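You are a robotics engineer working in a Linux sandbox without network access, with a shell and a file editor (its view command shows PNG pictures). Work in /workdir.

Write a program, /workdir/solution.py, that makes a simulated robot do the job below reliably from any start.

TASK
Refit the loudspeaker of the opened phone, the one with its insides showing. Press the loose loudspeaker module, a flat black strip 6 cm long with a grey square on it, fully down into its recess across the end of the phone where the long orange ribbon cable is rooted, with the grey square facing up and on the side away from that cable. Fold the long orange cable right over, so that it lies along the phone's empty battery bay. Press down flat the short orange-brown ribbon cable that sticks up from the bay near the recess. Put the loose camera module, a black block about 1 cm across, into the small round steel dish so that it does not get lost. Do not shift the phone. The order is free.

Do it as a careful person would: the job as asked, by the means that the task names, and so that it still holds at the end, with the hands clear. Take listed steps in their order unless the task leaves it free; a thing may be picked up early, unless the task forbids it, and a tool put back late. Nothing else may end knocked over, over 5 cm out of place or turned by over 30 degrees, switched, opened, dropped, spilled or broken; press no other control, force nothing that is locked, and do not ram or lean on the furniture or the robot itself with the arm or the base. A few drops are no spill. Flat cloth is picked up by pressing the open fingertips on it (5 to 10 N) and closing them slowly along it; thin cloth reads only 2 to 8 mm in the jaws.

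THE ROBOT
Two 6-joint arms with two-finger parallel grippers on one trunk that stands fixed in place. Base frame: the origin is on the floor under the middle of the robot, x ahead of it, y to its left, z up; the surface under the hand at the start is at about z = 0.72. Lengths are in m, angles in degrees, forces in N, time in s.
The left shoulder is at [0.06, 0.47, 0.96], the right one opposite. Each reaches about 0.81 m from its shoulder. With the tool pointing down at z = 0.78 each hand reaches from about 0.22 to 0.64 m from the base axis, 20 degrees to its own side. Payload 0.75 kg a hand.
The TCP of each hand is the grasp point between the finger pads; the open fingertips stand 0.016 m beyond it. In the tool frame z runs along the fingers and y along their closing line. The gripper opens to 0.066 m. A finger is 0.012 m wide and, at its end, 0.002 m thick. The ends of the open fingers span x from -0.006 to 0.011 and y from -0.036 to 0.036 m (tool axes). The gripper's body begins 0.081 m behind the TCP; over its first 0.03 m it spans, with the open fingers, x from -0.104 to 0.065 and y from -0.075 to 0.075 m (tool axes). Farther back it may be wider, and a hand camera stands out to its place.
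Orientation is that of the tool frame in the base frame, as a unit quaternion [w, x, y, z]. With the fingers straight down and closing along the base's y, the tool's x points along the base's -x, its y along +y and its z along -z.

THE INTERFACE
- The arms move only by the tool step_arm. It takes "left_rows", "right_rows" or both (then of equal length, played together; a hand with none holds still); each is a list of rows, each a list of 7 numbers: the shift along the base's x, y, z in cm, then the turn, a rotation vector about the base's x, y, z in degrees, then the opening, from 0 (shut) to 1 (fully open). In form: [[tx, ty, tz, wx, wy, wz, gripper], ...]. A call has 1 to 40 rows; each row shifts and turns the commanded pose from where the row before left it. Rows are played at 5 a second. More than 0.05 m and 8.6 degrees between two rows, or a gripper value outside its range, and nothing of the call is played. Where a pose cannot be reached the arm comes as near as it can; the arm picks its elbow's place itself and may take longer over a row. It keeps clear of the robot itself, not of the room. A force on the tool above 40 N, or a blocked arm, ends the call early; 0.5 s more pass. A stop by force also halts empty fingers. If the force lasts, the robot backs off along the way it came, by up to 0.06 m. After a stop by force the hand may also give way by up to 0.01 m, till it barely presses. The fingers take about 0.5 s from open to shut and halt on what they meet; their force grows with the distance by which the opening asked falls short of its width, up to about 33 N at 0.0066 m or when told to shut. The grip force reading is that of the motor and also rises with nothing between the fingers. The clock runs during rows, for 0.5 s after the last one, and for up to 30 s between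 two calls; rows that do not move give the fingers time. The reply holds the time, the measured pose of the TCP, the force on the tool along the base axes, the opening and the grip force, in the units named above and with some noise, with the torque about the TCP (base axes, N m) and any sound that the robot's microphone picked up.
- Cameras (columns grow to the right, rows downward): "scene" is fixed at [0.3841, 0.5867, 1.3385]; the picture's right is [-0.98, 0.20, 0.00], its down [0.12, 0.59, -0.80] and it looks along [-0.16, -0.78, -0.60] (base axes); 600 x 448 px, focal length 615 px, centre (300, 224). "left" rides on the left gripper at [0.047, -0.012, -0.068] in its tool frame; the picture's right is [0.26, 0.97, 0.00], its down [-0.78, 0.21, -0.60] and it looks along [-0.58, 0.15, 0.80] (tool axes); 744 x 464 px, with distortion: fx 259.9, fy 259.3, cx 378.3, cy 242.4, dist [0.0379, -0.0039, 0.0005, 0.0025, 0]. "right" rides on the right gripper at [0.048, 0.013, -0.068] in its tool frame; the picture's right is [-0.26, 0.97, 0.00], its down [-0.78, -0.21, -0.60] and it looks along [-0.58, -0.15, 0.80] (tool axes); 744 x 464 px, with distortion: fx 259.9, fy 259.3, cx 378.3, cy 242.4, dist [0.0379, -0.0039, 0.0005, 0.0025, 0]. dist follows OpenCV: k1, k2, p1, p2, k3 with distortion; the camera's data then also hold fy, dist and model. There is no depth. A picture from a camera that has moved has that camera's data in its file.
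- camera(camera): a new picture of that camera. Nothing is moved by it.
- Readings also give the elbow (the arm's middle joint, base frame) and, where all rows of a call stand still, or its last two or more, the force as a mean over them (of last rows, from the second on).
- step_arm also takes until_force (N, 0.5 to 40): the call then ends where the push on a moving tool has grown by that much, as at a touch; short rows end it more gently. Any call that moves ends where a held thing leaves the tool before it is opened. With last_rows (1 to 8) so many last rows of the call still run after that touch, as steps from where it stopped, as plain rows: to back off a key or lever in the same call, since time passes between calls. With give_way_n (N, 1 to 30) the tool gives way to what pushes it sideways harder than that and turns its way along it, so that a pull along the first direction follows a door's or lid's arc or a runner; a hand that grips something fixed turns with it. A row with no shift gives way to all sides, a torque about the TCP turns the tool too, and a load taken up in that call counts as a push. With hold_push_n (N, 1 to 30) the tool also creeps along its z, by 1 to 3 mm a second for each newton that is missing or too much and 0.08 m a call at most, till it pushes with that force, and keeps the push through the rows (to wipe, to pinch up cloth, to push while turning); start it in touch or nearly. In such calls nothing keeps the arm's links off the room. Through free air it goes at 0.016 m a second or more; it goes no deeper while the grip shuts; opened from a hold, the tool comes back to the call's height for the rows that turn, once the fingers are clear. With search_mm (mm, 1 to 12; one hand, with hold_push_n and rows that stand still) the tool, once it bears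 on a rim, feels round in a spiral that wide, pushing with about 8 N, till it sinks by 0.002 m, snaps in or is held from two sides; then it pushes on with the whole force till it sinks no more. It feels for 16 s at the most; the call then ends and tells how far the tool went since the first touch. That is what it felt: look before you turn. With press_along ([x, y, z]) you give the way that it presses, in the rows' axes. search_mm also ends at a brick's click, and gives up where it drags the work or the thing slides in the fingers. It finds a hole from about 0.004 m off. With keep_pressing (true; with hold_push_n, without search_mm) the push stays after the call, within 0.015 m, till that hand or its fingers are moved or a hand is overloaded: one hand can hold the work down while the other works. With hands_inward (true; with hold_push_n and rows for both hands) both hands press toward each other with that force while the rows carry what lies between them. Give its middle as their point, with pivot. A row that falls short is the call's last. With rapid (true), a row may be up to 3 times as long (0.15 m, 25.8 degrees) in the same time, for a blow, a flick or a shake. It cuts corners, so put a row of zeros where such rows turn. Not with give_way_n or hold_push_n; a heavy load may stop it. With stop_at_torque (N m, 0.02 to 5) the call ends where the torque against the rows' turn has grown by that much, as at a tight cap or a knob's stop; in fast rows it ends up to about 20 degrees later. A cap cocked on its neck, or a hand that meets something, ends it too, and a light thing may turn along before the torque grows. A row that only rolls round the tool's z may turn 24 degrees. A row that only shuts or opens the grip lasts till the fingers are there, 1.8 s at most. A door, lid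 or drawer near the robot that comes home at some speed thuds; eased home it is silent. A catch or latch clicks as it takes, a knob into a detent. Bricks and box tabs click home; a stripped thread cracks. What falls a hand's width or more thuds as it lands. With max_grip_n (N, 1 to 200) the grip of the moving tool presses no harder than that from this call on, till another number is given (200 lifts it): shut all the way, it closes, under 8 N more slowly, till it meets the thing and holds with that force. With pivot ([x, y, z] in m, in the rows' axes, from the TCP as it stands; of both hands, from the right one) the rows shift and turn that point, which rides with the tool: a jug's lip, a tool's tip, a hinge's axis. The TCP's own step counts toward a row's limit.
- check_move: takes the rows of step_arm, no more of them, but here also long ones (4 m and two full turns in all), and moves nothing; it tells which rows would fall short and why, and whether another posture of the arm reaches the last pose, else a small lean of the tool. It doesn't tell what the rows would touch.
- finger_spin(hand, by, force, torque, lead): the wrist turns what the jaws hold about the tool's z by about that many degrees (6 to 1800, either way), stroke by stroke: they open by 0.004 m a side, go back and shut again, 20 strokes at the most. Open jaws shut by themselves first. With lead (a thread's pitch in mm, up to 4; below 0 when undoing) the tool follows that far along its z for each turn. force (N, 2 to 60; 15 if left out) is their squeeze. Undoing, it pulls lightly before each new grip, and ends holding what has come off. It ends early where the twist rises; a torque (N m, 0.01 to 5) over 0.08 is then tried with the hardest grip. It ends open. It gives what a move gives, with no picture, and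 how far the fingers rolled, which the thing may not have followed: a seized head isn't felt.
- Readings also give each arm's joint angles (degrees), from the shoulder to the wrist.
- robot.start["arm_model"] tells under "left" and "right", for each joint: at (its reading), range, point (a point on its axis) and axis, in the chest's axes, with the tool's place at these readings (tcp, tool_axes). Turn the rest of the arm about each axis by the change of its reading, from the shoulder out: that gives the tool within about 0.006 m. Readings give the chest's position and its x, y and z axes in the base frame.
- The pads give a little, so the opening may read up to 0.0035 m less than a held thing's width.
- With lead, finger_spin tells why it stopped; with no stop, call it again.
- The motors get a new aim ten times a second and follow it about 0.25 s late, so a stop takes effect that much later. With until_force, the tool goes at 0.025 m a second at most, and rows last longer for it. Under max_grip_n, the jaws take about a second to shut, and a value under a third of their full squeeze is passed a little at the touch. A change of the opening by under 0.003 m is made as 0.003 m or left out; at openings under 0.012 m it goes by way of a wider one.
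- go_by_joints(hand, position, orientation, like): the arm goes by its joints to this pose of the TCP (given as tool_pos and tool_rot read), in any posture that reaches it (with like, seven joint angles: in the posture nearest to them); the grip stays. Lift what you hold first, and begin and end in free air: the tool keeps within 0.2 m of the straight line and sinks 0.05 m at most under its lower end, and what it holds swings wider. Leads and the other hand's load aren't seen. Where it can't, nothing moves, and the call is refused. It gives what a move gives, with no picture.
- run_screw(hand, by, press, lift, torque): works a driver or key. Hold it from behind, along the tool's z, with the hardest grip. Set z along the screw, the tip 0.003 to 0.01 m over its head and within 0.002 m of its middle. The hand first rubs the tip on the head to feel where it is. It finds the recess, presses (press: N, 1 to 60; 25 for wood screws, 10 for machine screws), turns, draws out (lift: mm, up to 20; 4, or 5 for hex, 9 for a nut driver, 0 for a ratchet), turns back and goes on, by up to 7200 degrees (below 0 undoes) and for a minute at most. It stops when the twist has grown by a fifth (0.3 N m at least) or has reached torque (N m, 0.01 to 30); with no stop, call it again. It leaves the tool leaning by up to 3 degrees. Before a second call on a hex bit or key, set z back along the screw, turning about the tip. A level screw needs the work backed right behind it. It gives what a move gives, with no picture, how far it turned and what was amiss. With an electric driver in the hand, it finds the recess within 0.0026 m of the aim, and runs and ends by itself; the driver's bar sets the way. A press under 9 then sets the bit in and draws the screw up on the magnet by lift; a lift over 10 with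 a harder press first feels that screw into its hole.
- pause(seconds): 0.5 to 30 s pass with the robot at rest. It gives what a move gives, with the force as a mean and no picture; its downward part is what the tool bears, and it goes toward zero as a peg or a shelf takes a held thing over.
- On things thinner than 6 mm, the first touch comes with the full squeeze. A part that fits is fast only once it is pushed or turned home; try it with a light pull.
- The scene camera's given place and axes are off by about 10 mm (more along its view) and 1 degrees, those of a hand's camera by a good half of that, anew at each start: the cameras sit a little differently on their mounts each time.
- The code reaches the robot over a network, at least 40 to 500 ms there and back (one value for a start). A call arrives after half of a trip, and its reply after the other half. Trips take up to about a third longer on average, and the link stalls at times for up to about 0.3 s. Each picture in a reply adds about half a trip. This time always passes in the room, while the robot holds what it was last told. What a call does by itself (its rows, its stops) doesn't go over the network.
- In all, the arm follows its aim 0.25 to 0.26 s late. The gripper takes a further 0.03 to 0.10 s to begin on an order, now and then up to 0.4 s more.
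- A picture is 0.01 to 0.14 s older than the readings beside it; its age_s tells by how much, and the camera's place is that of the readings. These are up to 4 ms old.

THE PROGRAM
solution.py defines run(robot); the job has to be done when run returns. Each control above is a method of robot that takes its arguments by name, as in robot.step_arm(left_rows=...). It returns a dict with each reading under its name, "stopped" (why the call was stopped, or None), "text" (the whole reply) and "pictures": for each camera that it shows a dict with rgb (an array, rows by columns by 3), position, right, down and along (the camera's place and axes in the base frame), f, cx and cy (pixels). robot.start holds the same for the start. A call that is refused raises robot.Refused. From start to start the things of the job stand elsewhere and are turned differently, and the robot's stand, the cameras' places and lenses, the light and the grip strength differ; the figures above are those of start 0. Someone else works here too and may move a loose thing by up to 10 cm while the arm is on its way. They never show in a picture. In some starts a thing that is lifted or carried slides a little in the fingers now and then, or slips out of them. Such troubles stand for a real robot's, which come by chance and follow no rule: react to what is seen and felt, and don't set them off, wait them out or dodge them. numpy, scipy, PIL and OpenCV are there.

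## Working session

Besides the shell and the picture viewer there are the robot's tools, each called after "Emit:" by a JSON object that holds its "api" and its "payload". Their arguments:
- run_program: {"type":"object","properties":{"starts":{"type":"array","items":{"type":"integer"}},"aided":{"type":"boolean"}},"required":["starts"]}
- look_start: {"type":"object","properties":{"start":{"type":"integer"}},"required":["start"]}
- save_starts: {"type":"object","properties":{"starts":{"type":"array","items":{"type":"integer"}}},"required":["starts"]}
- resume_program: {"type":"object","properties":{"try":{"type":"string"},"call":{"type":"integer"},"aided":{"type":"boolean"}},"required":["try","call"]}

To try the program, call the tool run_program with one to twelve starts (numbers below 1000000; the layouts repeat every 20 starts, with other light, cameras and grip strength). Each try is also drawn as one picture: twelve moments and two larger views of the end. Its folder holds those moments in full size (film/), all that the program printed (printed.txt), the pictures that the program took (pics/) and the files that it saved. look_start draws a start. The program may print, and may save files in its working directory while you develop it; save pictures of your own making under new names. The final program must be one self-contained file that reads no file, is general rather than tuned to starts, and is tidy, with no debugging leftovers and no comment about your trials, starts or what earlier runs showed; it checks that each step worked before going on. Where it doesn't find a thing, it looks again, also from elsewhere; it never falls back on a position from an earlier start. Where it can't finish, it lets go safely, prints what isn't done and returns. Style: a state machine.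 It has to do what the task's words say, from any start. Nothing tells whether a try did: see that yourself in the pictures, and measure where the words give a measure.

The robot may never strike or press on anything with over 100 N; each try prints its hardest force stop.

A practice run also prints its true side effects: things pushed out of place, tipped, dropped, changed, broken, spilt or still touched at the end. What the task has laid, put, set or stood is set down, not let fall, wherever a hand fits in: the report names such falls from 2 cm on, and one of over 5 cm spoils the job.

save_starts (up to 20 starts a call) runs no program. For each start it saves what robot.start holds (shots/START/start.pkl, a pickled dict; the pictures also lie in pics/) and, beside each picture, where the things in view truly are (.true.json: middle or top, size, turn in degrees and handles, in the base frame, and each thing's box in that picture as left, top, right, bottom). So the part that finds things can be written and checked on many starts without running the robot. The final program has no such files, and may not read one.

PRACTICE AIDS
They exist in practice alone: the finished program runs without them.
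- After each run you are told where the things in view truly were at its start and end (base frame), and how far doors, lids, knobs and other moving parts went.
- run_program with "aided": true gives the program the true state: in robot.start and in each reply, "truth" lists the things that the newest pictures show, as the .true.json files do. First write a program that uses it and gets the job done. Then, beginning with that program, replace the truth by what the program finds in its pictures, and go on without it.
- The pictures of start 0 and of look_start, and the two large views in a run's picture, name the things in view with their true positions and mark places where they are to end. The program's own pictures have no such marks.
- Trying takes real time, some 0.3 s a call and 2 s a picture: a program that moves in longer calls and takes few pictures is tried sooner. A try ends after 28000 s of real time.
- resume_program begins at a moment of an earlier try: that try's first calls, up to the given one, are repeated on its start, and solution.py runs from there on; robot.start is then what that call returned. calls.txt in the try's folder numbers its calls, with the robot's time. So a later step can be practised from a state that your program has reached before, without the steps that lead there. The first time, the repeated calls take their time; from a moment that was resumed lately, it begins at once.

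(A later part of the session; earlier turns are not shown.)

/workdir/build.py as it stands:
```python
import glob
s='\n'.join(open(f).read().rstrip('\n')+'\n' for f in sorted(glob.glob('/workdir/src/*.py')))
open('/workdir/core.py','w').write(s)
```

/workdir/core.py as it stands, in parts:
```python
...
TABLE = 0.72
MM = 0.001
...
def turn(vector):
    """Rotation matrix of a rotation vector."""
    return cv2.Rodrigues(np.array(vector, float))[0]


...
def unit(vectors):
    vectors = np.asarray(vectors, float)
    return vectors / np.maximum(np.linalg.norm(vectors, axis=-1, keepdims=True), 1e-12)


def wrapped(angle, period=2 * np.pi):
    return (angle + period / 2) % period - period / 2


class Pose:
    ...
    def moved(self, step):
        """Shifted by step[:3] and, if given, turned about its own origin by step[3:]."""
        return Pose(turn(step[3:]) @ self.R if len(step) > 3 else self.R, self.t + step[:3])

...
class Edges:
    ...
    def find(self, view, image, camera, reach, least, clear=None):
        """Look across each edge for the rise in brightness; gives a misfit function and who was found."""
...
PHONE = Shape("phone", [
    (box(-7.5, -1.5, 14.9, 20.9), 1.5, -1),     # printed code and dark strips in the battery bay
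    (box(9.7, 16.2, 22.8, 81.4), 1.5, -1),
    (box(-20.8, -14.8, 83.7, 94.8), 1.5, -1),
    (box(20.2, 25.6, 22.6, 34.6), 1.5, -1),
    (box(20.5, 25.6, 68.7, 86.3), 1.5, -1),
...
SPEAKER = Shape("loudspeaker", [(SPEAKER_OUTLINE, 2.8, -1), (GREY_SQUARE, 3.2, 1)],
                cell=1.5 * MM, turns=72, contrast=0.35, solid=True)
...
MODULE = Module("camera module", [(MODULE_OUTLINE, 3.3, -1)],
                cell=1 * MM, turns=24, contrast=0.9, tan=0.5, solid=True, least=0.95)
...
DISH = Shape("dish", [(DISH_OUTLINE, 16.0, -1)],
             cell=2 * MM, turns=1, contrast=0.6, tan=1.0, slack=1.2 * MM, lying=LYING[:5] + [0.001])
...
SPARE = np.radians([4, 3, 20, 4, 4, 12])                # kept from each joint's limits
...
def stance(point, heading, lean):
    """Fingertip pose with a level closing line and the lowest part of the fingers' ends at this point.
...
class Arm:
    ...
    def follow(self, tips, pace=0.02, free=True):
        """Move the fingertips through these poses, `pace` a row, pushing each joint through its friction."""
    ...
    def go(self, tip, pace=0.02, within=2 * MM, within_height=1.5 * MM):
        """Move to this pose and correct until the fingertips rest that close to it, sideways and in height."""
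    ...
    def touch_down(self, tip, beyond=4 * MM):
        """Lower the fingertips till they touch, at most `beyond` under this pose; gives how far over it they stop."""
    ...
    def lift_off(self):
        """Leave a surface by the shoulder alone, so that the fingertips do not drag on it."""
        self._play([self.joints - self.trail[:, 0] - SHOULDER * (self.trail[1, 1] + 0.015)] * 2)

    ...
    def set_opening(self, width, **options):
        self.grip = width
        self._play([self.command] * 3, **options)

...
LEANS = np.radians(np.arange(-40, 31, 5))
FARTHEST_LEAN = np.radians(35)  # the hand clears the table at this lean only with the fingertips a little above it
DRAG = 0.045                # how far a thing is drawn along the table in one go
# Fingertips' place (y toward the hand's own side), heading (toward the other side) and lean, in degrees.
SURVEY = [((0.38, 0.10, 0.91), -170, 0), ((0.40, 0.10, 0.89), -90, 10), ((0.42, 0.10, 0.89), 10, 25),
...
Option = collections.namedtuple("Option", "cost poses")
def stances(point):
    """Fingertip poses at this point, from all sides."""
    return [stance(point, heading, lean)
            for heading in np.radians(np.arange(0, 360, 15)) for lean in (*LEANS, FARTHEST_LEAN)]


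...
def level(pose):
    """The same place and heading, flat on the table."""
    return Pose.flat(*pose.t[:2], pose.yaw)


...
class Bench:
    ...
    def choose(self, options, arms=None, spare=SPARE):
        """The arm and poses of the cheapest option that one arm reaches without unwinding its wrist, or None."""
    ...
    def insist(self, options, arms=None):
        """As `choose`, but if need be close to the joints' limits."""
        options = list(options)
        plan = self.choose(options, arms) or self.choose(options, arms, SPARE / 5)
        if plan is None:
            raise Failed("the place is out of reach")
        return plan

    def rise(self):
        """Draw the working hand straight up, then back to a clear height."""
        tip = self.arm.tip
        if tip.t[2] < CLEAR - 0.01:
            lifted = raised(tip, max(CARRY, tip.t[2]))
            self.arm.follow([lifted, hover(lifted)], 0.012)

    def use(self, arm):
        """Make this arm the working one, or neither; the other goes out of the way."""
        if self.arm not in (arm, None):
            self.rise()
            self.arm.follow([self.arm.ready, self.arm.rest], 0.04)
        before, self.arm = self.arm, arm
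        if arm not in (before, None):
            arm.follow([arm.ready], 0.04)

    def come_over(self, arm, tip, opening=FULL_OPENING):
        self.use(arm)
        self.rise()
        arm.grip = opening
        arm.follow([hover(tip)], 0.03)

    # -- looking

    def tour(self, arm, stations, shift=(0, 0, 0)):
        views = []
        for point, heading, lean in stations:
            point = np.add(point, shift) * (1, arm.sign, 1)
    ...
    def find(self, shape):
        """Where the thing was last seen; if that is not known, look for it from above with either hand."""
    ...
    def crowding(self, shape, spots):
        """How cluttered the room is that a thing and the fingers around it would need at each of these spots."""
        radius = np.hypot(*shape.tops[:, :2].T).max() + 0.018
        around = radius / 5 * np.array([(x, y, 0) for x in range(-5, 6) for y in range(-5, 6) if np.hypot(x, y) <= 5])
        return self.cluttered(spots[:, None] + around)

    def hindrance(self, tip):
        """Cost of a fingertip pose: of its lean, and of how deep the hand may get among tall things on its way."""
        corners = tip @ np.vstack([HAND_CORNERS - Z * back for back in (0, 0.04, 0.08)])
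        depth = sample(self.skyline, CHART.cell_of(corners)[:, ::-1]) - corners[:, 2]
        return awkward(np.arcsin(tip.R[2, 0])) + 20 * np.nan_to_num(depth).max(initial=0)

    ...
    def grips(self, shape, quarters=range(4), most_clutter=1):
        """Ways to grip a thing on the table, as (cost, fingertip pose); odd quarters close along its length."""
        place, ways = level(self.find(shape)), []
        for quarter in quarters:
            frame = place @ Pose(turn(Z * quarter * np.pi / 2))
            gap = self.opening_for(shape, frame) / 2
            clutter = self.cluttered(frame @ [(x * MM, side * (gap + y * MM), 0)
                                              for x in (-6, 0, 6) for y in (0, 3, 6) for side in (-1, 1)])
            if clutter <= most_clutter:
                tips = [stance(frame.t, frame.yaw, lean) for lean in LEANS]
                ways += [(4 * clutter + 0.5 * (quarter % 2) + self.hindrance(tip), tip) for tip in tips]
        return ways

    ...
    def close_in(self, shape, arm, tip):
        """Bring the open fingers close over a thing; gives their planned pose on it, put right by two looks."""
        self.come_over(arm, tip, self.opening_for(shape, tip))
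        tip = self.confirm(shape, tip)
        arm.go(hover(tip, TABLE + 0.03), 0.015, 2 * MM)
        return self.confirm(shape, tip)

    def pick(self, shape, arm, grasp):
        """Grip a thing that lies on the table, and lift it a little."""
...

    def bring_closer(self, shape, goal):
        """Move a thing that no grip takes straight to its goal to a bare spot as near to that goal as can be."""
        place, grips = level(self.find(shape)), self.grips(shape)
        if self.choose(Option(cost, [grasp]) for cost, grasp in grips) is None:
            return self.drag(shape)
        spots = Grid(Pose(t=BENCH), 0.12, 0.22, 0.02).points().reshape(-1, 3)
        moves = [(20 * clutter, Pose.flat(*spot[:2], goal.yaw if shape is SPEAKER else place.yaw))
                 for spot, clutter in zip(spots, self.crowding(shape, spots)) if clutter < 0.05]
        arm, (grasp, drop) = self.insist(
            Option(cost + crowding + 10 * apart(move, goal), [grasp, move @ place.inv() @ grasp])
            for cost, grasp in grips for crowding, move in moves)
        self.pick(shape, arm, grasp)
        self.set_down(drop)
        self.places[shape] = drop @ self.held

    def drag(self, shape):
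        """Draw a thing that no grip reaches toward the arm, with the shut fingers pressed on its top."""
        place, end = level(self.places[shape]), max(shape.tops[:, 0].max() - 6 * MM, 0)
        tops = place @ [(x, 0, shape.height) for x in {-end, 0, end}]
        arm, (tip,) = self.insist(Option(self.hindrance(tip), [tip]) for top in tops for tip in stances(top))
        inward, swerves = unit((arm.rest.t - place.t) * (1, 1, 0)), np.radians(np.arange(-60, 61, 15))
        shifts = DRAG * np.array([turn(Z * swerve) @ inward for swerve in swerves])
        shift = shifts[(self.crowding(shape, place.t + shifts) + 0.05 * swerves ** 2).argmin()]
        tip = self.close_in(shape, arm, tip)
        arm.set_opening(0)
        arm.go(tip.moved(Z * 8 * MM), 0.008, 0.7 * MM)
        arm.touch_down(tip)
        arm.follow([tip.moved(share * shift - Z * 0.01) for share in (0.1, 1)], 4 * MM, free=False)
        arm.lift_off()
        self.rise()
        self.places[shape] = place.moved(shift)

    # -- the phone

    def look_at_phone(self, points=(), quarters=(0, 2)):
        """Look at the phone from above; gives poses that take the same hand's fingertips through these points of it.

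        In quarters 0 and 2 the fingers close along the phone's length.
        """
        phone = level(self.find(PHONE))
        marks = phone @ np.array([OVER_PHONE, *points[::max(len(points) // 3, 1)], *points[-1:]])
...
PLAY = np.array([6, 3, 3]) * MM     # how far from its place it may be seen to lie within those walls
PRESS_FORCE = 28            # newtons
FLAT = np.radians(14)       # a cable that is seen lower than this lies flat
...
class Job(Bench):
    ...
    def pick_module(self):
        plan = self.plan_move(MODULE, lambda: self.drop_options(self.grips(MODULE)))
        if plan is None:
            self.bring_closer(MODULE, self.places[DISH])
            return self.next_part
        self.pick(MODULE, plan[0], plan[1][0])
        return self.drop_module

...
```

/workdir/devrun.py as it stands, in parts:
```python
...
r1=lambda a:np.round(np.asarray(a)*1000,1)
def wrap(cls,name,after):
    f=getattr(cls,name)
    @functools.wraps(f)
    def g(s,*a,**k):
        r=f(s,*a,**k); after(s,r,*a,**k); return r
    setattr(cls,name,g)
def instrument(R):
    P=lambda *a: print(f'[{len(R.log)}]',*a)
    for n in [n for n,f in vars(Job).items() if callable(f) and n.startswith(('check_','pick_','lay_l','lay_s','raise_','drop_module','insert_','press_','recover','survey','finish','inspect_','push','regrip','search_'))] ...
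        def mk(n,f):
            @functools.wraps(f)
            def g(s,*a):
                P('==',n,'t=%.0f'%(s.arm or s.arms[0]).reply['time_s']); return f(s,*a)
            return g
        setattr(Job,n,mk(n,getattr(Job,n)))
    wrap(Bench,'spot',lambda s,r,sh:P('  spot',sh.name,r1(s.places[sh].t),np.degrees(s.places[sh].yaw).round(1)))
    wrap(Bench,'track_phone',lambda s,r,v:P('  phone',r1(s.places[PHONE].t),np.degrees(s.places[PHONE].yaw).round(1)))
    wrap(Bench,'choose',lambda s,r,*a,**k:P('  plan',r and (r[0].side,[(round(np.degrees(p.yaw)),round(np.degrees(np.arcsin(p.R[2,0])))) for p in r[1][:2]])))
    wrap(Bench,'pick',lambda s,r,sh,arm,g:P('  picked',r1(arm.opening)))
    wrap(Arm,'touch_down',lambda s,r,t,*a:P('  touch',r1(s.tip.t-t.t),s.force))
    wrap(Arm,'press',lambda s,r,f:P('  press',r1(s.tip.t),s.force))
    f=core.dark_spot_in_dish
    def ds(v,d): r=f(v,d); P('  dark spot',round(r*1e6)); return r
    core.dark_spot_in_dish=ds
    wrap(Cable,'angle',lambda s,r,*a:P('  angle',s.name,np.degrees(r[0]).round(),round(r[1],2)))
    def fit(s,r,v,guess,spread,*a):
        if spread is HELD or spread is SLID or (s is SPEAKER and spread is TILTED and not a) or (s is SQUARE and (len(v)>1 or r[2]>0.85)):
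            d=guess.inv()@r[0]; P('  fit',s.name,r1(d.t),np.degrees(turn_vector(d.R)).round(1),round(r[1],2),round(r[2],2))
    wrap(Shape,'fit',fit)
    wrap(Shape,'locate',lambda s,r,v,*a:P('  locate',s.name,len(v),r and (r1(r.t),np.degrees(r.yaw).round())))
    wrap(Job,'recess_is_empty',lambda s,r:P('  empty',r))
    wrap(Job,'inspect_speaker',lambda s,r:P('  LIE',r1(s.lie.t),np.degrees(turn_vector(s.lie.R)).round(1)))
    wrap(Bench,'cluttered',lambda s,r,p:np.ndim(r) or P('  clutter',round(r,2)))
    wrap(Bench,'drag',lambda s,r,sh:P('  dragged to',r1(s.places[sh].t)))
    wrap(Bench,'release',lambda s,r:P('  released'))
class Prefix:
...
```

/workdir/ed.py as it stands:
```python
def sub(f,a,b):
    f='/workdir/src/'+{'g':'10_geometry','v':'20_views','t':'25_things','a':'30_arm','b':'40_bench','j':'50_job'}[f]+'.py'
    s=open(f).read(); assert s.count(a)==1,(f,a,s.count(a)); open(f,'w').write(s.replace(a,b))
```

Emit:
{"api": "run_program", "payload": {"starts": [59,55,61], "aided": true}}

```text
start 59: the program ran to its end; ended at 754 s after 324 calls; force stops 0; side effects: none; picture: runs/051_start59/film.png
truly, at the start (base frame, m): old loudspeaker module middle [0.537, -0.05, 0.722], turned -90.0 degrees; phone speaker seat top [0.392, -0.128, 0.722], turned -92.0 degrees; wide orange flat cable middle [0.425, -0.125, 0.742], turned to 60.0 degrees (shut 0.0, open 180.0); short brown flat cable middle [0.371, -0.102, 0.738], turned to 52.0 degrees (shut 0.0, open 100.0); front camera module middle [0.522, -0.015, 0.722], turned -98.0 degrees; steel screw dish middle [0.549, -0.111, 0.728], turned 103.0 degrees; wide cable plug middle [0.439, -0.162, 0.791], turned to -11.0 degrees (shut -25.0, open 1.0); fine tweezer leaf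 middle [0.385, 0.068, 0.724], turned to 8.2 degrees (shut 0.0, open 8.0); fine tweezers middle [0.393, 0.075, 0.724], turned 1.0 degrees; perforated tweezer leaf middle [0.391, 0.107, 0.726], turned to 1.7 degrees (shut 0.0, open 2.0); perforated tweezers middle [0.383, 0.112, 0.723], turned 147.0 degrees; wide cable middle middle [0.432, -0.142, 0.768], turned to -7.1 degrees (shut -25.0, open 1.0); ribbed pry tool middle [0.401, 0.135, 0.724], turned 171.0 degrees; precision screwdriver middle [0.439, 0.094, 0.726], turned -37.0 degrees; old phone battery pull tab middle [0.486, -0.244, 0.722], turned to -9.0 degrees (shut -9.0, open 180.0); swivel cap middle [0.485, 0.058, 0.728], turned to 0.0 degrees (shut 0.0, open 360.0)
truly, at the end (base frame, m): old loudspeaker module middle [0.392, -0.128, 0.724], turned -91.0 degrees; phone speaker seat top [0.392, -0.128, 0.722], turned -92.0 degrees; wide orange flat cable middle [0.421, -0.099, 0.727], turned to 180.0 degrees (shut 0.0, open 180.0); short brown flat cable middle [0.371, -0.094, 0.723], turned to -0.0 degrees (shut 0.0, open 100.0); front camera module middle [0.55, -0.11, 0.726], turned -74.0 degrees; steel screw dish middle [0.549, -0.111, 0.728], turned 103.0 degrees; old blue toothbrush middle [0.397, 0.204, 0.727], turned -90.0 degrees; old phone battery middle [0.458, -0.216, 0.722], turned -136.0 degrees; old phone battery pull tab middle [0.486, -0.244, 0.722], turned to -9.0 degrees (shut -9.0, open 180.0); navy tin lid middle [0.499, 0.183, 0.736], turned -90.0 degrees; amber heat tape roll middle [0.533, 0.208, 0.74], turned -90.0 degrees; stickers box middle [0.573, 0.242, 0.754], turned -45.0 degrees; ribbed pry tool middle [0.401, 0.135, 0.724], turned 171.0 degrees; black pry card middle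 [0.489, 0.183, 0.72], turned -90.0 degrees; old phone battery lead middle [0.48, -0.165, 0.723], turned to -0.1 degrees (shut -10.0, open 170.0); solder paste box middle [0.528, 0.163, 0.738], turned -115.0 degrees
truly, parts that move: wide orange flat cable turns from 0 (shut) to 180 (open) degrees: 60 at the start, 60 to 180 on the way, 180 at the end; short brown flat cable turns from 0 (shut) to 100 (open) degrees: 52 at the start, -0 to 52 on the way, -0 at the end; wide cable plug turns from -25 (shut) to 1 (open) degrees: -11 at the start, -11 to -3.3 on the way, -3.3 at the end; fine tweezer leaf turns from 0 (shut) to 8 (open) degrees: 8.2 at the start, 8.2 to 8.2 on the way, 8.2 at the end; perforated tweezer leaf turns from 0 (shut) to 2 (open) degrees: 1.7 at the start, 1.7 to 1.7 on the way, 1.7 at the end; wide cable middle turns from -25 (shut) to 1 (open) degrees: -7.1 at the start, -7.1 to 1 on the way, 1 at the end; old phone battery pull tab turns from -9 (shut) to 180 (open) degrees: -9 at the start, -9 to -9 on the way, -9 at the end; swivel cap turns from 0 (shut) to 360 (open) degrees: 0 at the start, 0 to 0 on the way, 0 at the end

start 55: the program ran to its end; ended at 613 s after 298 calls; force stops 0; side effects: none; picture: runs/051_start55/film.png
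truly, at the start (base frame, m): old loudspeaker module middle [0.487, 0.05, 0.722], turned -90.0 degrees; phone speaker seat top [0.342, -0.028, 0.722], turned -92.0 degrees; wide orange flat cable middle [0.375, -0.025, 0.742], turned to 60.0 degrees (shut 0.0, open 180.0); front camera module middle [0.544, 0.063, 0.722], turned 142.0 degrees; steel screw dish middle [0.57, -0.016, 0.728], turned -16.0 degrees; wide cable plug middle [0.389, -0.062, 0.791], turned to -11.0 degrees (shut -25.0, open 1.0); wide cable middle middle [0.382, -0.042, 0.768], turned to -7.1 degrees (shut -25.0, open 1.0); precision screwdriver middle [0.389, 0.194, 0.726], turned -37.0 degrees; perforated tweezer leaf middle [0.341, 0.207, 0.726], turned to 1.7 degrees (shut 0.0, open 2.0); swivel cap middle [0.435, 0.158, 0.728], turned to 0.0 degrees (shut 0.0, open 360.0); ribbed pry tool middle [0.351, 0.235, 0.724], turned 171.0 degrees; fine tweezers middle [0.343, 0.175, 0.724], turned 1.0 degrees; perforated tweezers middle [0.333, 0.212, 0.723], turned 147.0 degrees; fine tweezer leaf middle [0.335, 0.168, 0.724], turned to 8.2 degrees (shut 0.0, open 8.0); sim eject pin middle [0.417, 0.206, 0.72], turned -90.0 degrees; navy tin lid middle [0.449, 0.283, 0.736], turned -90.0 degrees
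truly, at the end (base frame, m): old loudspeaker module middle [0.343, -0.029, 0.724], turned -92.0 degrees; phone speaker seat top [0.342, -0.028, 0.722], turned -92.0 degrees; wide orange flat cable middle [0.371, 0.001, 0.727], turned to 180.0 degrees (shut 0.0, open 180.0); short brown flat cable middle [0.321, 0.006, 0.723], turned to -0.0 degrees (shut 0.0, open 100.0); front camera module middle [0.597, -0.001, 0.726], turned 152.0 degrees; steel screw dish middle [0.594, 0.002, 0.728], turned -19.0 degrees; ports drawer middle [0.549, -0.333, 0.839], slid to 0.0 (shut 0.0, open 0.105); cameras drawer middle [0.549, -0.42, 0.839], slid to 0.0 (shut 0.0, open 0.105); brackets drawer middle [0.549, -0.333, 0.788], slid to 0.0 (shut 0.0, open 0.105); old blue toothbrush middle [0.347, 0.304, 0.727], turned -90.0 degrees; small parts cabinet middle [0.545, -0.42, 0.798], turned 90.0 degrees; ribbed pry tool middle [0.351, 0.235, 0.724], turned 171.0 degrees; black pry card middle [0.439, 0.283, 0.72], turned -90.0 degrees; trays drawer middle [0.549, -0.42, 0.788], slid to 0.0 (shut 0.0, open 0.105); clear parts tub middle [0.51, 0.298, 0.75], turned -46.0 degrees; blue flux box middle [0.511, 0.244, 0.75], turned -46.0 degrees
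truly, parts that move: wide orange flat cable turns from 0 (shut) to 180 (open) degrees: 60 at the start, 60 to 180 on the way, 180 at the end; wide cable plug turns from -25 (shut) to 1 (open) degrees: -11 at the start, -11 to -3.3 on the way, -3.3 at the end; wide cable middle turns from -25 (shut) to 1 (open) degrees: -7.1 at the start, -7.1 to 1 on the way, 1 at the end; perforated tweezer leaf turns from 0 (shut) to 2 (open) degrees: 1.7 at the start, 1.7 to 1.7 on the way, 1.7 at the end; swivel cap turns from 0 (shut) to 360 (open) degrees: 0 at the start, 0 to 0 on the way, 0 at the end; fine tweezer leaf turns from 0 (shut) to 8 (open) degrees: 8.2 at the start, 8.2 to 8.2 on the way, 8.2 at the end; screen cleaner spray trigger turns from 0 (shut) to 20 (open) degrees: -0 at the start, -0 to -0 on the way, -0 at the end; old phone battery pull tab turns from -9 (shut) to 180 (open) degrees: -9 at the start, -9 to -9 on the way, -9 at the end

start 61: the program ran to its end; ended at 555 s after 265 calls; force stops 0; side effects: screw dish was pushed out of place; picture: runs/051_start61/film.png
truly, at the start (base frame, m): old loudspeaker module middle [0.487, 0.05, 0.722], turned -90.0 degrees; phone speaker seat top [0.342, -0.028, 0.722], turned -92.0 degrees; wide orange flat cable middle [0.375, -0.025, 0.742], turned to 60.0 degrees (shut 0.0, open 180.0); short brown flat cable middle [0.321, -0.002, 0.738], turned to 52.0 degrees (shut 0.0, open 100.0); front camera module middle [0.427, 0.03, 0.722], turned -126.0 degrees; steel screw dish middle [0.546, -0.02, 0.728], turned 23.0 degrees; wide cable plug middle [0.389, -0.062, 0.791], turned to -11.0 degrees (shut -25.0, open 1.0); swivel cap middle [0.435, 0.158, 0.728], turned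 to 0.0 degrees (shut 0.0, open 360.0); precision screwdriver middle [0.389, 0.194, 0.726], turned -37.0 degrees; fine tweezer leaf middle [0.335, 0.168, 0.724], turned to 8.2 degrees (shut 0.0, open 8.0); fine tweezers middle [0.343, 0.175, 0.724], turned 1.0 degrees; perforated tweezer leaf middle [0.341, 0.207, 0.726], turned to 1.7 degrees (shut 0.0, open 2.0); sim eject pin middle [0.417, 0.206, 0.72], turned -90.0 degrees; perforated tweezers middle [0.333, 0.212, 0.723], turned 147.0 degrees; white pry card middle [0.469, 0.163, 0.72], turned -90.0 degrees; ribbed pry tool middle [0.351, 0.235, 0.724], turned 171.0 degrees
truly, at the end (base frame, m): old loudspeaker module middle [0.342, -0.028, 0.724], turned -92.0 degrees; phone speaker seat top [0.342, -0.028, 0.722], turned -92.0 degrees; wide orange flat cable middle [0.371, 0.001, 0.727], turned to 180.0 degrees (shut 0.0, open 180.0); short brown flat cable middle [0.321, 0.006, 0.723], turned to -0.0 degrees (shut 0.0, open 100.0); front camera module middle [0.588, 0.018, 0.726], turned -34.0 degrees; steel screw dish middle [0.589, 0.016, 0.728], turned 24.0 degrees; brackets drawer middle [0.549, -0.333, 0.788], slid to 0.0 (shut 0.0, open 0.105); small parts cabinet middle [0.545, -0.42, 0.798], turned 90.0 degrees; old blue toothbrush middle [0.347, 0.304, 0.727], turned -90.0 degrees; navy tin lid middle [0.449, 0.283, 0.736], turned -90.0 degrees; amber heat tape roll middle [0.483, 0.308, 0.74], turned -90.0 degrees; ribbed pry tool middle [0.351, 0.235, 0.724], turned 171.0 degrees; solder paste box middle [0.478, 0.263, 0.738], turned -115.0 degrees; stickers box middle [0.523, 0.342, 0.754], turned -45.0 degrees; black pry card middle [0.439, 0.283, 0.72], turned -90.0 degrees; perforated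 tweezer leaf middle [0.341, 0.207, 0.726], turned to 1.7 degrees (shut 0.0, open 2.0)
truly, parts that move: wide orange flat cable turns from 0 (shut) to 180 (open) degrees: 60 at the start, 60 to 180 on the way, 180 at the end; short brown flat cable turns from 0 (shut) to 100 (open) degrees: 52 at the start, -0 to 52 on the way, -0 at the end; wide cable plug turns from -25 (shut) to 1 (open) degrees: -11 at the start, -11 to -3.3 on the way, -3.3 at the end; swivel cap turns from 0 (shut) to 360 (open) degrees: 0 at the start, 0 to 0 on the way, 0 at the end; fine tweezer leaf turns from 0 (shut) to 8 (open) degrees: 8.2 at the start, 8.2 to 8.2 on the way, 8.2 at the end; perforated tweezer leaf turns from 0 (shut) to 2 (open) degrees: 1.7 at the start, 1.7 to 1.7 on the way, 1.7 at the end; screen cleaner spray trigger turns from 0 (shut) to 20 (open) degrees: -0 at the start, -0 to -0 on the way, -0 at the end; wide cable middle turns from -25 (shut) to 1 (open) degrees: -7.1 at the start, -7.1 to 1 on the way, 1 at the end
```

```bash
cd /workdir && cp sol_047.py solution.py && for s in 59 55 61; do echo "---- $s"; awk '/SETUP DONE/{s=1} /== check_speaker/{if(s) exit} s' runs/051_start$s/log.txt | grep -v "phone\|cable\|clutter" | awk '/== check_module/{m=1} m' | cut -c1-130 | sed 's/np.float64//; s/array//' | head -52; done
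```

```text
---- 59
[107] == check_module t=230
[107] == pick_module t=230
[107]   plan ('right', [(80, 25), (90, 25)])
[109]   locate camera module 1 (([590.6, -10.9, 720. ]), (-98.0))
[109]   spot camera module [590.6 -10.9 720. ] -98.0
pick_module: the camera module has been moved
[109] == check_module t=239
[109] == pick_module t=239
[109]   plan None
[116]   locate camera module 3 (([591.3, -11.3, 720. ]), (-100.0))
[116]   plan None
[116]   plan None
[116]   plan None
[116]   plan ('right', [(-150, -40)])
[118]   spot camera module [589.8 -11.3 720. ] -96.0
[121]   spot camera module [588.6 -11.6 720. ] -96.0
   [call 128 truth] mod=(0.589, -0.01, 0.722, -98.0, 0)
[130]   touch [ 0.   1.1 -0.6] [-11.7  -9.6   8.1]
   [call 131 truth] mod=(0.596, -0.049, 0.722, -98.0, 0)
   [call 132 truth] mod=(0.596, -0.05, 0.722, -98.0, 0)
[133]   dragged to [597.7 -55.9 720. ]
[133] == check_module t=301
[133] == pick_module t=301
[133]   plan None
[139]   locate camera module 3 (([598.9, -50.4, 720. ]), (-100.0))
[139]   plan None
[139]   plan None
[139]   plan ('right', [(-135, -35)])
[141]   spot camera module [597.4 -50.7 720. ] -100.0
[143]   spot camera module [596.8 -50.7 720. ] -92.0
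[153]   touch [-0.4  0.4 -0.9] [-16.3 -10.3   8.3]
   [call 154 truth] mod=(0.6, -0.052, 0.722, -99.0, 0)
[156]   dragged to [613.1 -93.  720. ]
[156] == check_module t=357
[156] == pick_module t=357
[156]   plan None
[162]   locate camera module 3 (([603.4, -53. , 720. ]), (-98.0))
[162]   plan None
[162]   plan None
[162]   plan ('right', [(-135, -35)])
[164]   spot camera module [601.9 -53.3 720. ] -100.0
[168]   spot camera module [601.  -53.6 720. ] -96.0
   [call 173 truth] mod=(0.601, -0.052, 0.722, -98.0, 0)
[174]   touch [ 0.7 -0.6 -0.8] [-4.6 -2.9  9.7]
   [call 175 truth] mod=(0.604, -0.054, 0.722, -98.0, 0)
[177]   dragged to [617.1 -95.8 720. ]
[177] == check_module t=406
[177] == pick_module t=406
[177]   plan None
[183]   locate camera module 3 (([607.5, -53.8, 720. ]), (-98.0))
[183]   plan None
[183]   plan None
---- 55
[104] == check_module t=228
[104] == pick_module t=228
[104]   plan ('left', [(140, -15), (135, -40)])
[106]   spot camera module [532.5  66.4 720. ] 148.0
[110]   spot camera module [531.6  66.4 720. ] 144.0
[118]   touch [-1.5  1.1 -1.2] [-18.6  16.9   8.9]
   [call 119 truth] mod=(0.542, 0.059, 0.722, 144.0, 0)
   [call 120 truth] mod=(0.541, 0.061, 0.74, 144.0, 1)
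[120]   picked 6.9
[120] == drop_module t=255
[120]   plan ('left', [(150, -40)])
   [call 121 truth] mod=(0.574, -0.019, 0.751, 150.0, 25)
   [call 122 truth] mod=(0.574, -0.019, 0.752, 149.0, 25)
[122]   locate dish 1 (([581.9,   4.7, 719.3]), (-0.0))
[122]   spot dish [581.9   4.7 719.3] -0.0
[122]   plan ('left', [(150, -40)])
   [call 123 truth] mod=(0.594, -0.004, 0.749, 150.0, 25)
   [call 124 truth] mod=(0.594, -0.004, 0.749, 149.0, 26)
[124]   spot dish [582.4   5.2 718.9] -0.0
   [call 125 truth] mod=(0.596, -0.002, 0.748, 149.0, 25)
   [call 126 truth] mod=(0.597, -0.003, 0.735, 149.0, 25)
   [call 127 truth] mod=(0.596, -0.001, 0.729, 149.0, 25)
   [call 128 truth] mod=(0.597, -0.001, 0.726, 152.0, 0) dish=(0.594, 0.002, 0.728, -19.0, 0)
[129]   released
[129] == check_module t=272
[129]   plan ('left', [(150, -40)])
[131]   spot dish [582.4   7.  721.8] -0.0
[133]   spot dish [582.3   7.  720.1] -0.0
[133]   dark spot 161
---- 61
[102] == check_module t=235
[102] == pick_module t=235
[102]   plan ('right', [(-130, -15), (-135, -25)])
[106]   spot camera module [426.3  31.6 720. ] -128.0
[109]   spot camera module [426.6  31.3 720. ] 60.0
[117]   touch [ 0.1 -0.6 -0.2] [9.3 9.  9.4]
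   [call 118 truth] mod=(0.428, 0.03, 0.722, -119.0, 1)
   [call 119 truth] mod=(0.424, 0.025, 0.734, -119.0, 1)
[119]   picked 7.0
[119] == drop_module t=268
[119]   plan ('right', [(-135, -25)])
   [call 120 truth] mod=(0.548, -0.016, 0.75, -134.0, 10)
   [call 121 truth] mod=(0.549, -0.016, 0.75, -134.0, 10)
[121]   locate dish 1 None
drop_module: the dish is not where it was
[121] == recover t=272
   [call 123 truth] mod=(0.427, 0.032, 0.745, -119.0, 1)
   [call 124 truth] mod=(0.429, 0.03, 0.73, -120.0, 1)
   [call 125 truth] mod=(0.428, 0.031, 0.726, -119.0, 1)
   [call 126 truth] mod=(0.427, 0.03, 0.722, -120.0, 0)
[127]   released
[129] == check_module t=244
[136]   locate dish 3 (([585.3,  21.2, 720.5]), (-0.0))
[136]   plan ('left', [(135, -35)])
[138]   spot dish [584.3  23.  721.1] -0.0
[140]   spot dish [584.7  22.4 720.1] 0.0
[140]   dark spot 0
[140]   plan ('left', [(-30, 30)])
[144]   spot dish [586.2  22.4 721.8] 0.0
[146]   spot dish [587.6  21.9 720.6] -0.0
[146]   dark spot 0
[153]   locate camera module 3 (([426.1,  32.1, 720. ]), (-116.0))
[153] == pick_module t=347
[153]   plan ('left', [(64, -5), (135, -35)])
[155]   spot camera module [426.4  32.4 720. ] -120.0
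[157]   spot camera module [426.1  32.4 720. ] -120.0
[160]   touch [ 0.1 -0.2  0.4] [ 10.4 -11.1  10.4]
   [call 161 truth] mod=(0.427, 0.031, 0.722, -120.0, 0)
   [call 162 truth] mod=(0.424, 0.034, 0.738, -120.0, 1)
[162]   picked 7.0
[162] == drop_module t=367
[162]   plan ('left', [(135, -35)])
   [call 163 truth] mod=(0.591, 0.018, 0.749, -45.0, 30)
[164]   spot dish [585.7  21.6 719.2] 0.0
   [call 165 truth] mod=(0.584, 0.017, 0.739, -45.0, 30)
   [call 166 truth] mod=(0.585, 0.017, 0.733, -45.0, 30)
   [call 167 truth] mod=(0.587, 0.016, 0.731, -45.0, 30) dish=(0.589, 0.016, 0.728, 24.0, 0)
   [call 168 truth] mod=(0.588, 0.018, 0.726, -34.0, 0)
[169]   released
[169] == check_module t=383
[169]   plan ('left', [(135, -35)])
[171]   spot dish [585.4  22.4 721.2] 0.0
```

```bash
cd /workdir
python3 - <<'E'
from ed import sub
import re
s=open('src/40_bench.py').read()
a=s.index('    def drag(self, shape):'); b=s.index('    # -- the phone')
s=s[:a]+s[b:]
open('src/40_bench.py','w').write(s)
sub('b','''DRAG = 0.045                # how far a thing is drawn along the table in one go
''','')
sub('b','''    def bring_closer(self, shape, goal):''','''    def bring_closer(self, shape, grips, goal):''')
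sub('b','''        place, grips = level(self.find(shape)), self.grips(shape)
        if self.choose(Option(cost, [grasp]) for cost, grasp in grips) is None:
            return self.drag(shape)
''','''        place = level(self.places[shape])
        grips = [(cost, grasp) for cost, grasp in grips if self.choose([Option(0, [grasp])], spare=SPARE / 5)]
''')
sub('b','''        """Ways to grip a thing on the table, as (cost, fingertip pose); odd quarters close along its length."""''',
'''        """Ways to grip a thing on the table, as (cost, fingertip pose), at these quarter turns from its heading.

        Even quarters close across the thing, odd ones along its length, and fractions on its corners.
        """''')
sub('b','''                tips = [stance(frame.t, frame.yaw, lean) for lean in LEANS]
                ways += [(4 * clutter + 0.5 * (quarter % 2) + self.hindrance(tip), tip) for tip in tips]
''','''                cost = 4 * clutter + 0.5 * abs(wrapped(quarter, 2)) + 4 * abs(wrapped(quarter, 1))
                tips = [stance(frame.t, frame.yaw, lean) for lean in LEANS]
                ways += [(cost + self.hindrance(tip), tip) for tip in tips]
''')
sub('j','''            self.bring_closer(MODULE, self.places[DISH])
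''','''            self.bring_closer(MODULE, self.grips(MODULE, np.arange(24) / 6), self.places[DISH])
''')
sub('j','''        if plan is None:
            self.bring_closer(SPEAKER, self.places[PHONE])
            return self.next_part
        self.pick(SPEAKER, plan[0], plan[1][0])
        return self.insert_speaker
''','''        if plan is None:
            return self.shift_speaker
        self.pick(SPEAKER, plan[0], plan[1][0])
        return self.insert_speaker

    def shift_speaker(self):
        """Lay it where it can be taken by its ends."""
        grips = self.grips(SPEAKER)
        if self.choose(Option(cost, [grasp]) for cost, grasp in grips) is None:
            return self.drag_speaker
        self.bring_closer(SPEAKER, grips, self.places[PHONE])
        return self.next_part

    def drag_speaker(self):
        """It lies too far out for any grip: draw it toward the arm, with the shut fingers pressed on its top."""
        place = level(self.places[SPEAKER])
        tops = place @ [(x * MM, 0, SPEAKER.height) for x in (-24, 0, 24)]
        arm, (tip,) = self.insist(Option(self.hindrance(tip), [tip]) for top in tops for tip in stances(top))
        inward, swerves = unit((arm.rest.t - place.t) * (1, 1, 0)), np.radians(np.arange(-45, 46, 15))
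        shifts = DRAG * np.array([turn(Z * swerve) @ inward for swerve in swerves])
        shift = shifts[(self.crowding(SPEAKER, place.t + shifts) + 0.05 * swerves ** 2).argmin()]
        tip = self.close_in(SPEAKER, arm, tip)
        arm.set_opening(0)
        arm.go(tip.moved(Z * 8 * MM), 0.008, 0.7 * MM)
        arm.touch_down(tip)
        arm.follow([tip.moved(share * shift - Z * 0.01) for share in (0.1, 1)], 4 * MM, free=False)
        arm.lift_off()
        self.rise()
        self.places[SPEAKER] = place.moved(shift)
        return self.next_part
''')
sub('j','''PRESS_FORCE = 28 ''','''DRAG = 0.045                # how far it is drawn along the table in one go
PRESS_FORCE = 28 ''')
E
python3 build.py && awk 'length>120' core.py
python3 - <<'E'
s=open('/workdir/devrun.py').read()
s=s.replace("    wrap(Bench,'drag',lambda s,r,sh:P('  dragged to',r1(s.places[sh].t)))\n","").replace("'search_'))","'search_','drag_','shift_'))")
s=s.replace("wrap(Bench,'choose',lambda s,r,*a,**k:P(","wrap(Bench,'choose',lambda s,r,*a,**k:'spare' in k or P(")
open('/workdir/devrun.py','w').write(s)
s=open('/workdir/exp_far2.py').read()
s=s.replace("    else:\n        out=","""    elif abs(dish.t[0]-.471)<.02 or abs(dish.t[0]-.568)<.012 and dish.t[1]<-.03:
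        f=J.in_dish; J.in_dish=lambda:[(c,p) for c,p in f() if c>4.4 and p.t[2]>TABLE+.0165 and p.R[2,0]>0]
    else:
        out=""")
open('/workdir/exp_far2.py','w').write(s)
E
cp exp_far2.py solution.py
```

```text
(no output)
```

Emit:
{"api": "run_program", "payload": {"starts": [59,79,58,60], "aided": true}}

```text
start 59: the program ran to its end; ended at 564 s after 240 calls; force stops 0; side effects: none; picture: runs/052_start59/film.png
truly, at the start (base frame, m): old loudspeaker module middle [0.537, -0.05, 0.722], turned -90.0 degrees; phone speaker seat top [0.392, -0.128, 0.722], turned -92.0 degrees; wide orange flat cable middle [0.425, -0.125, 0.742], turned to 60.0 degrees (shut 0.0, open 180.0); short brown flat cable middle [0.371, -0.102, 0.738], turned to 52.0 degrees (shut 0.0, open 100.0); front camera module middle [0.522, -0.015, 0.722], turned -98.0 degrees; steel screw dish middle [0.549, -0.111, 0.728], turned 103.0 degrees; wide cable plug middle [0.439, -0.162, 0.791], turned to -11.0 degrees (shut -25.0, open 1.0); fine tweezer leaf middle [0.385, 0.068, 0.724], turned to 8.2 degrees (shut 0.0, open 8.0); fine tweezers middle [0.393, 0.075, 0.724], turned 1.0 degrees; perforated tweezer leaf middle [0.391, 0.107, 0.726], turned to 1.7 degrees (shut 0.0, open 2.0); perforated tweezers middle [0.383, 0.112, 0.723], turned 147.0 degrees; wide cable middle middle [0.432, -0.142, 0.768], turned to -7.1 degrees (shut -25.0, open 1.0); ribbed pry tool middle [0.401, 0.135, 0.724], turned 171.0 degrees; precision screwdriver middle [0.439, 0.094, 0.726], turned -37.0 degrees; old phone battery pull tab middle [0.486, -0.244, 0.722], turned to -9.0 degrees (shut -9.0, open 180.0); swivel cap middle [0.485, 0.058, 0.728], turned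 to 0.0 degrees (shut 0.0, open 360.0)
truly, at the end (base frame, m): old loudspeaker module middle [0.393, -0.128, 0.724], turned -92.0 degrees; phone speaker seat top [0.392, -0.128, 0.722], turned -92.0 degrees; wide orange flat cable middle [0.421, -0.099, 0.727], turned to 180.0 degrees (shut 0.0, open 180.0); short brown flat cable middle [0.371, -0.094, 0.723], turned to -0.0 degrees (shut 0.0, open 100.0); front camera module middle [0.553, -0.109, 0.726], turned -120.0 degrees; steel screw dish middle [0.549, -0.111, 0.728], turned 103.0 degrees; old blue toothbrush middle [0.397, 0.204, 0.727], turned -90.0 degrees; old phone battery middle [0.458, -0.216, 0.722], turned -136.0 degrees; old phone battery pull tab middle [0.486, -0.244, 0.722], turned to -9.0 degrees (shut -9.0, open 180.0); navy tin lid middle [0.499, 0.183, 0.736], turned -90.0 degrees; amber heat tape roll middle [0.533, 0.208, 0.74], turned -90.0 degrees; stickers box middle [0.573, 0.242, 0.754], turned -45.0 degrees; ribbed pry tool middle [0.401, 0.135, 0.724], turned 171.0 degrees; black pry card middle [0.489, 0.183, 0.72], turned -90.0 degrees; old phone battery lead middle [0.48, -0.165, 0.723], turned to -0.1 degrees (shut -10.0, open 170.0); solder paste box middle [0.528, 0.163, 0.738], turned -115.0 degrees
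truly, parts that move: wide orange flat cable turns from 0 (shut) to 180 (open) degrees: 60 at the start, 60 to 180 on the way, 180 at the end; short brown flat cable turns from 0 (shut) to 100 (open) degrees: 52 at the start, -0 to 52 on the way, -0 at the end; wide cable plug turns from -25 (shut) to 1 (open) degrees: -11 at the start, -11 to -3.3 on the way, -3.3 at the end; fine tweezer leaf turns from 0 (shut) to 8 (open) degrees: 8.2 at the start, 8.2 to 8.2 on the way, 8.2 at the end; perforated tweezer leaf turns from 0 (shut) to 2 (open) degrees: 1.7 at the start, 1.7 to 1.7 on the way, 1.7 at the end; wide cable middle turns from -25 (shut) to 1 (open) degrees: -7.1 at the start, -7.1 to 1 on the way, 1 at the end; old phone battery pull tab turns from -9 (shut) to 180 (open) degrees: -9 at the start, -9 to -9 on the way, -9 at the end; swivel cap turns from 0 (shut) to 360 (open) degrees: 0 at the start, 0 to 0 on the way, 0 at the end

start 79: the program ran to its end; ended at 813 s after 337 calls; force stops 0; side effects: none; picture: runs/052_start79/film.png
truly, at the start (base frame, m): old loudspeaker module middle [0.537, -0.05, 0.722], turned -90.0 degrees; phone speaker seat top [0.392, -0.128, 0.722], turned -92.0 degrees; wide orange flat cable middle [0.425, -0.125, 0.742], turned to 60.0 degrees (shut 0.0, open 180.0); short brown flat cable middle [0.371, -0.102, 0.738], turned to 52.0 degrees (shut 0.0, open 100.0); front camera module middle [0.522, -0.015, 0.722], turned -98.0 degrees; steel screw dish middle [0.549, -0.111, 0.728], turned 103.0 degrees; wide cable plug middle [0.439, -0.162, 0.791], turned to -11.0 degrees (shut -25.0, open 1.0); perforated tweezer leaf middle [0.391, 0.107, 0.726], turned to 1.7 degrees (shut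 0.0, open 2.0); wide cable middle middle [0.432, -0.142, 0.768], turned to -7.1 degrees (shut -25.0, open 1.0); fine tweezers middle [0.393, 0.075, 0.724], turned 1.0 degrees; fine tweezer leaf middle [0.385, 0.068, 0.724], turned to 8.2 degrees (shut 0.0, open 8.0); perforated tweezers middle [0.383, 0.112, 0.723], turned 147.0 degrees; ribbed pry tool middle [0.401, 0.135, 0.724], turned 171.0 degrees; precision screwdriver middle [0.439, 0.094, 0.726], turned -37.0 degrees; old blue toothbrush middle [0.397, 0.204, 0.727], turned -90.0 degrees; sim eject pin middle [0.467, 0.106, 0.72], turned -90.0 degrees
truly, at the end (base frame, m): old loudspeaker module middle [0.392, -0.128, 0.724], turned -92.0 degrees; phone speaker seat top [0.392, -0.128, 0.722], turned -92.0 degrees; wide orange flat cable middle [0.421, -0.099, 0.727], turned to 180.0 degrees (shut 0.0, open 180.0); short brown flat cable middle [0.371, -0.094, 0.723], turned to -0.0 degrees (shut 0.0, open 100.0); front camera module middle [0.592, -0.002, 0.722], turned -101.0 degrees; steel screw dish middle [0.549, -0.111, 0.728], turned 103.0 degrees; old blue toothbrush middle [0.397, 0.204, 0.727], turned -90.0 degrees; old phone battery middle [0.458, -0.216, 0.722], turned -136.0 degrees; old phone battery pull tab middle [0.486, -0.244, 0.722], turned to -9.0 degrees (shut -9.0, open 180.0); navy tin lid middle [0.499, 0.183, 0.736], turned -90.0 degrees; amber heat tape roll middle [0.533, 0.208, 0.74], turned -90.0 degrees; stickers box middle [0.573, 0.242, 0.754], turned -45.0 degrees; black pry card middle [0.489, 0.183, 0.72], turned -90.0 degrees; ribbed pry tool middle [0.401, 0.135, 0.724], turned 171.0 degrees; solder paste box middle [0.528, 0.163, 0.738], turned -115.0 degrees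; old phone battery lead middle [0.48, -0.165, 0.723], turned to -0.1 degrees (shut -10.0, open 170.0)
truly, parts that move: wide orange flat cable turns from 0 (shut) to 180 (open) degrees: 60 at the start, 60 to 180 on the way, 180 at the end; short brown flat cable turns from 0 (shut) to 100 (open) degrees: 52 at the start, -0 to 52 on the way, -0 at the end; wide cable plug turns from -25 (shut) to 1 (open) degrees: -11 at the start, -11 to -3.3 on the way, -3.3 at the end; perforated tweezer leaf turns from 0 (shut) to 2 (open) degrees: 1.7 at the start, 1.7 to 1.7 on the way, 1.7 at the end; wide cable middle turns from -25 (shut) to 1 (open) degrees: -7.1 at the start, -7.1 to 1 on the way, 1 at the end; fine tweezer leaf turns from 0 (shut) to 8 (open) degrees: 8.2 at the start, 8.2 to 8.2 on the way, 8.2 at the end; screen cleaner spray trigger turns from 0 (shut) to 20 (open) degrees: -0 at the start, -0 to -0 on the way, -0 at the end; old phone battery pull tab turns from -9 (shut) to 180 (open) degrees: -9 at the start, -9 to -9 on the way, -9 at the end

start 58: the program ran to its end; ended at 413 s after 196 calls; force stops 0; side effects: none; picture: runs/052_start58/film.png
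truly, at the start (base frame, m): old loudspeaker module middle [0.487, 0.1, 0.722], turned -90.0 degrees; phone speaker seat top [0.342, 0.022, 0.722], turned -92.0 degrees; wide orange flat cable middle [0.375, 0.025, 0.742], turned to 60.0 degrees (shut 0.0, open 180.0); short brown flat cable middle [0.321, 0.048, 0.738], turned to 52.0 degrees (shut 0.0, open 100.0); front camera module middle [0.472, -0.075, 0.722], turned 90.0 degrees; steel screw dish middle [0.568, -0.048, 0.728], turned 10.0 degrees; precision screwdriver middle [0.389, 0.244, 0.726], turned -37.0 degrees; fine tweezer leaf middle [0.335, 0.218, 0.724], turned to 8.2 degrees (shut 0.0, open 8.0); fine tweezers middle [0.343, 0.225, 0.724], turned 1.0 degrees; swivel cap middle [0.435, 0.208, 0.728], turned to 0.0 degrees (shut 0.0, open 360.0); perforated tweezer leaf middle [0.341, 0.257, 0.726], turned to 1.7 degrees (shut 0.0, open 2.0); perforated tweezers middle [0.333, 0.262, 0.723], turned 147.0 degrees; ribbed pry tool middle [0.351, 0.285, 0.724], turned 171.0 degrees; sim eject pin middle [0.417, 0.256, 0.72], turned -90.0 degrees; white pry card middle [0.469, 0.213, 0.72], turned -90.0 degrees; opened phone middle [0.346, 0.083, 0.724], turned -92.0 degrees
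truly, at the end (base frame, m): old loudspeaker module middle [0.343, 0.022, 0.724], turned -91.0 degrees; phone speaker seat top [0.342, 0.022, 0.722], turned -92.0 degrees; wide orange flat cable middle [0.371, 0.051, 0.727], turned to 180.0 degrees (shut 0.0, open 180.0); short brown flat cable middle [0.321, 0.056, 0.723], turned to -0.0 degrees (shut 0.0, open 100.0); front camera module middle [0.56, -0.053, 0.726], turned 13.0 degrees; steel screw dish middle [0.568, -0.048, 0.728], turned 10.0 degrees; ports drawer middle [0.549, -0.283, 0.839], slid to 0.0 (shut 0.0, open 0.105); cameras drawer middle [0.549, -0.37, 0.839], slid to 0.0 (shut 0.0, open 0.105); small parts cabinet middle [0.545, -0.37, 0.798], turned 90.0 degrees; old blue toothbrush middle [0.347, 0.354, 0.727], turned -90.0 degrees; navy tin lid middle [0.449, 0.333, 0.736], turned -90.0 degrees; ribbed pry tool middle [0.351, 0.285, 0.724], turned 171.0 degrees; perforated tweezer leaf middle [0.341, 0.257, 0.726], turned to 1.7 degrees (shut 0.0, open 2.0); brackets drawer middle [0.549, -0.283, 0.788], slid to 0.0 (shut 0.0, open 0.105); trays drawer middle [0.549, -0.37, 0.788], slid to 0.0 (shut 0.0, open 0.105); precision screwdriver middle [0.389, 0.244, 0.726], turned -37.0 degrees
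truly, parts that move: wide orange flat cable turns from 0 (shut) to 180 (open) degrees: 60 at the start, 60 to 180 on the way, 180 at the end; short brown flat cable turns from 0 (shut) to 100 (open) degrees: 52 at the start, -0 to 52 on the way, -0 at the end; fine tweezer leaf turns from 0 (shut) to 8 (open) degrees: 8.2 at the start, 8.2 to 8.2 on the way, 8.2 at the end; swivel cap turns from 0 (shut) to 360 (open) degrees: 0 at the start, 0 to 0 on the way, 0 at the end; perforated tweezer leaf turns from 0 (shut) to 2 (open) degrees: 1.7 at the start, 1.7 to 1.7 on the way, 1.7 at the end; wide cable plug turns from -25 (shut) to 1 (open) degrees: -11 at the start, -11 to -3.3 on the way, -3.3 at the end; ports drawer slides from 0 (shut) to 105 (open) mm: 0 at the start, 0 to 0 on the way, 0 at the end; cameras drawer slides from 0 (shut) to 105 (open) mm: 0 at the start, 0 to 0 on the way, 0 at the end

start 60: the program ran to its end; ended at 588 s after 238 calls; force stops 0; side effects: none; picture: runs/052_start60/film.png
truly, at the start (base frame, m): old loudspeaker module middle [0.437, 0.05, 0.722], turned -90.0 degrees; phone speaker seat top [0.292, -0.028, 0.722], turned -92.0 degrees; wide orange flat cable middle [0.325, -0.025, 0.742], turned to 60.0 degrees (shut 0.0, open 180.0); short brown flat cable middle [0.271, -0.002, 0.738], turned to 52.0 degrees (shut 0.0, open 100.0); front camera module middle [0.499, 0.002, 0.722], turned -49.0 degrees; steel screw dish middle [0.471, -0.061, 0.728], turned -14.0 degrees; swivel cap middle [0.385, 0.158, 0.728], turned to 0.0 degrees (shut 0.0, open 360.0); white pry card middle [0.419, 0.163, 0.72], turned -90.0 degrees; small steel bracket middle [0.392, 0.07, 0.72], turned -90.0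 degrees; precision screwdriver middle [0.339, 0.194, 0.726], turned -37.0 degrees; wide cable plug middle [0.339, -0.061, 0.791], turned to -11.0 degrees (shut -25.0, open 1.0); blue flux box middle [0.461, 0.244, 0.75], turned -46.0 degrees; sim eject pin middle [0.367, 0.206, 0.72], turned -90.0 degrees; wide cable middle middle [0.332, -0.042, 0.768], turned to -7.1 degrees (shut -25.0, open 1.0); fine tweezer leaf middle [0.285, 0.168, 0.724], turned to 8.2 degrees (shut 0.0, open 8.0); solder paste box middle [0.428, 0.263, 0.738], turned -115.0 degrees
truly, at the end (base frame, m): old loudspeaker module middle [0.293, -0.029, 0.724], turned -92.0 degrees; phone speaker seat top [0.292, -0.029, 0.722], turned -92.0 degrees; wide orange flat cable middle [0.321, 0.0, 0.727], turned to 180.0 degrees (shut 0.0, open 180.0); short brown flat cable middle [0.271, 0.005, 0.723], turned to -0.0 degrees (shut 0.0, open 100.0); front camera module middle [0.48, -0.078, 0.726], turned -81.0 degrees; steel screw dish middle [0.471, -0.061, 0.728], turned -14.0 degrees; small parts cabinet middle [0.495, -0.42, 0.798], turned 90.0 degrees; amber heat tape roll middle [0.433, 0.308, 0.74], turned -90.0 degrees; wipes box middle [0.502, 0.305, 0.761], turned -47.0 degrees; clear parts tub middle [0.46, 0.298, 0.75], turned -46.0 degrees; blue flux box middle [0.461, 0.244, 0.75], turned -46.0 degrees; old blue toothbrush middle [0.297, 0.304, 0.727], turned -90.0 degrees; black pry card middle [0.389, 0.283, 0.72], turned -90.0 degrees; ribbed pry tool middle [0.301, 0.235, 0.724], turned 171.0 degrees; black port tester middle [0.502, 0.305, 0.736], turned -44.0 degrees; sim eject pin middle [0.367, 0.206, 0.72], turned -90.0 degrees
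truly, parts that move: wide orange flat cable turns from 0 (shut) to 180 (open) degrees: 60 at the start, 60 to 180 on the way, 180 at the end; short brown flat cable turns from 0 (shut) to 100 (open) degrees: 52 at the start, 0 to 52 on the way, -0 at the end; swivel cap turns from 0 (shut) to 360 (open) degrees: 0 at the start, 0 to 0 on the way, 0 at the end; wide cable plug turns from -25 (shut) to 1 (open) degrees: -11 at the start, -11 to -3.3 on the way, -3.3 at the end; wide cable middle turns from -25 (shut) to 1 (open) degrees: -7.1 at the start, -7.1 to 1 on the way, 1 at the end; fine tweezer leaf turns from 0 (shut) to 8 (open) degrees: 8.2 at the start, 8.2 to 8.2 on the way, 8.2 at the end; old phone battery lead turns from -10 (shut) to 170 (open) degrees: -0.1 at the start, -0.1 to -0.1 on the way, -0.1 at the end; new phone battery pull tab turns from -9 (shut) to 180 (open) degrees: -9 at the start, -9 to -9 on the way, -9 at the end
```

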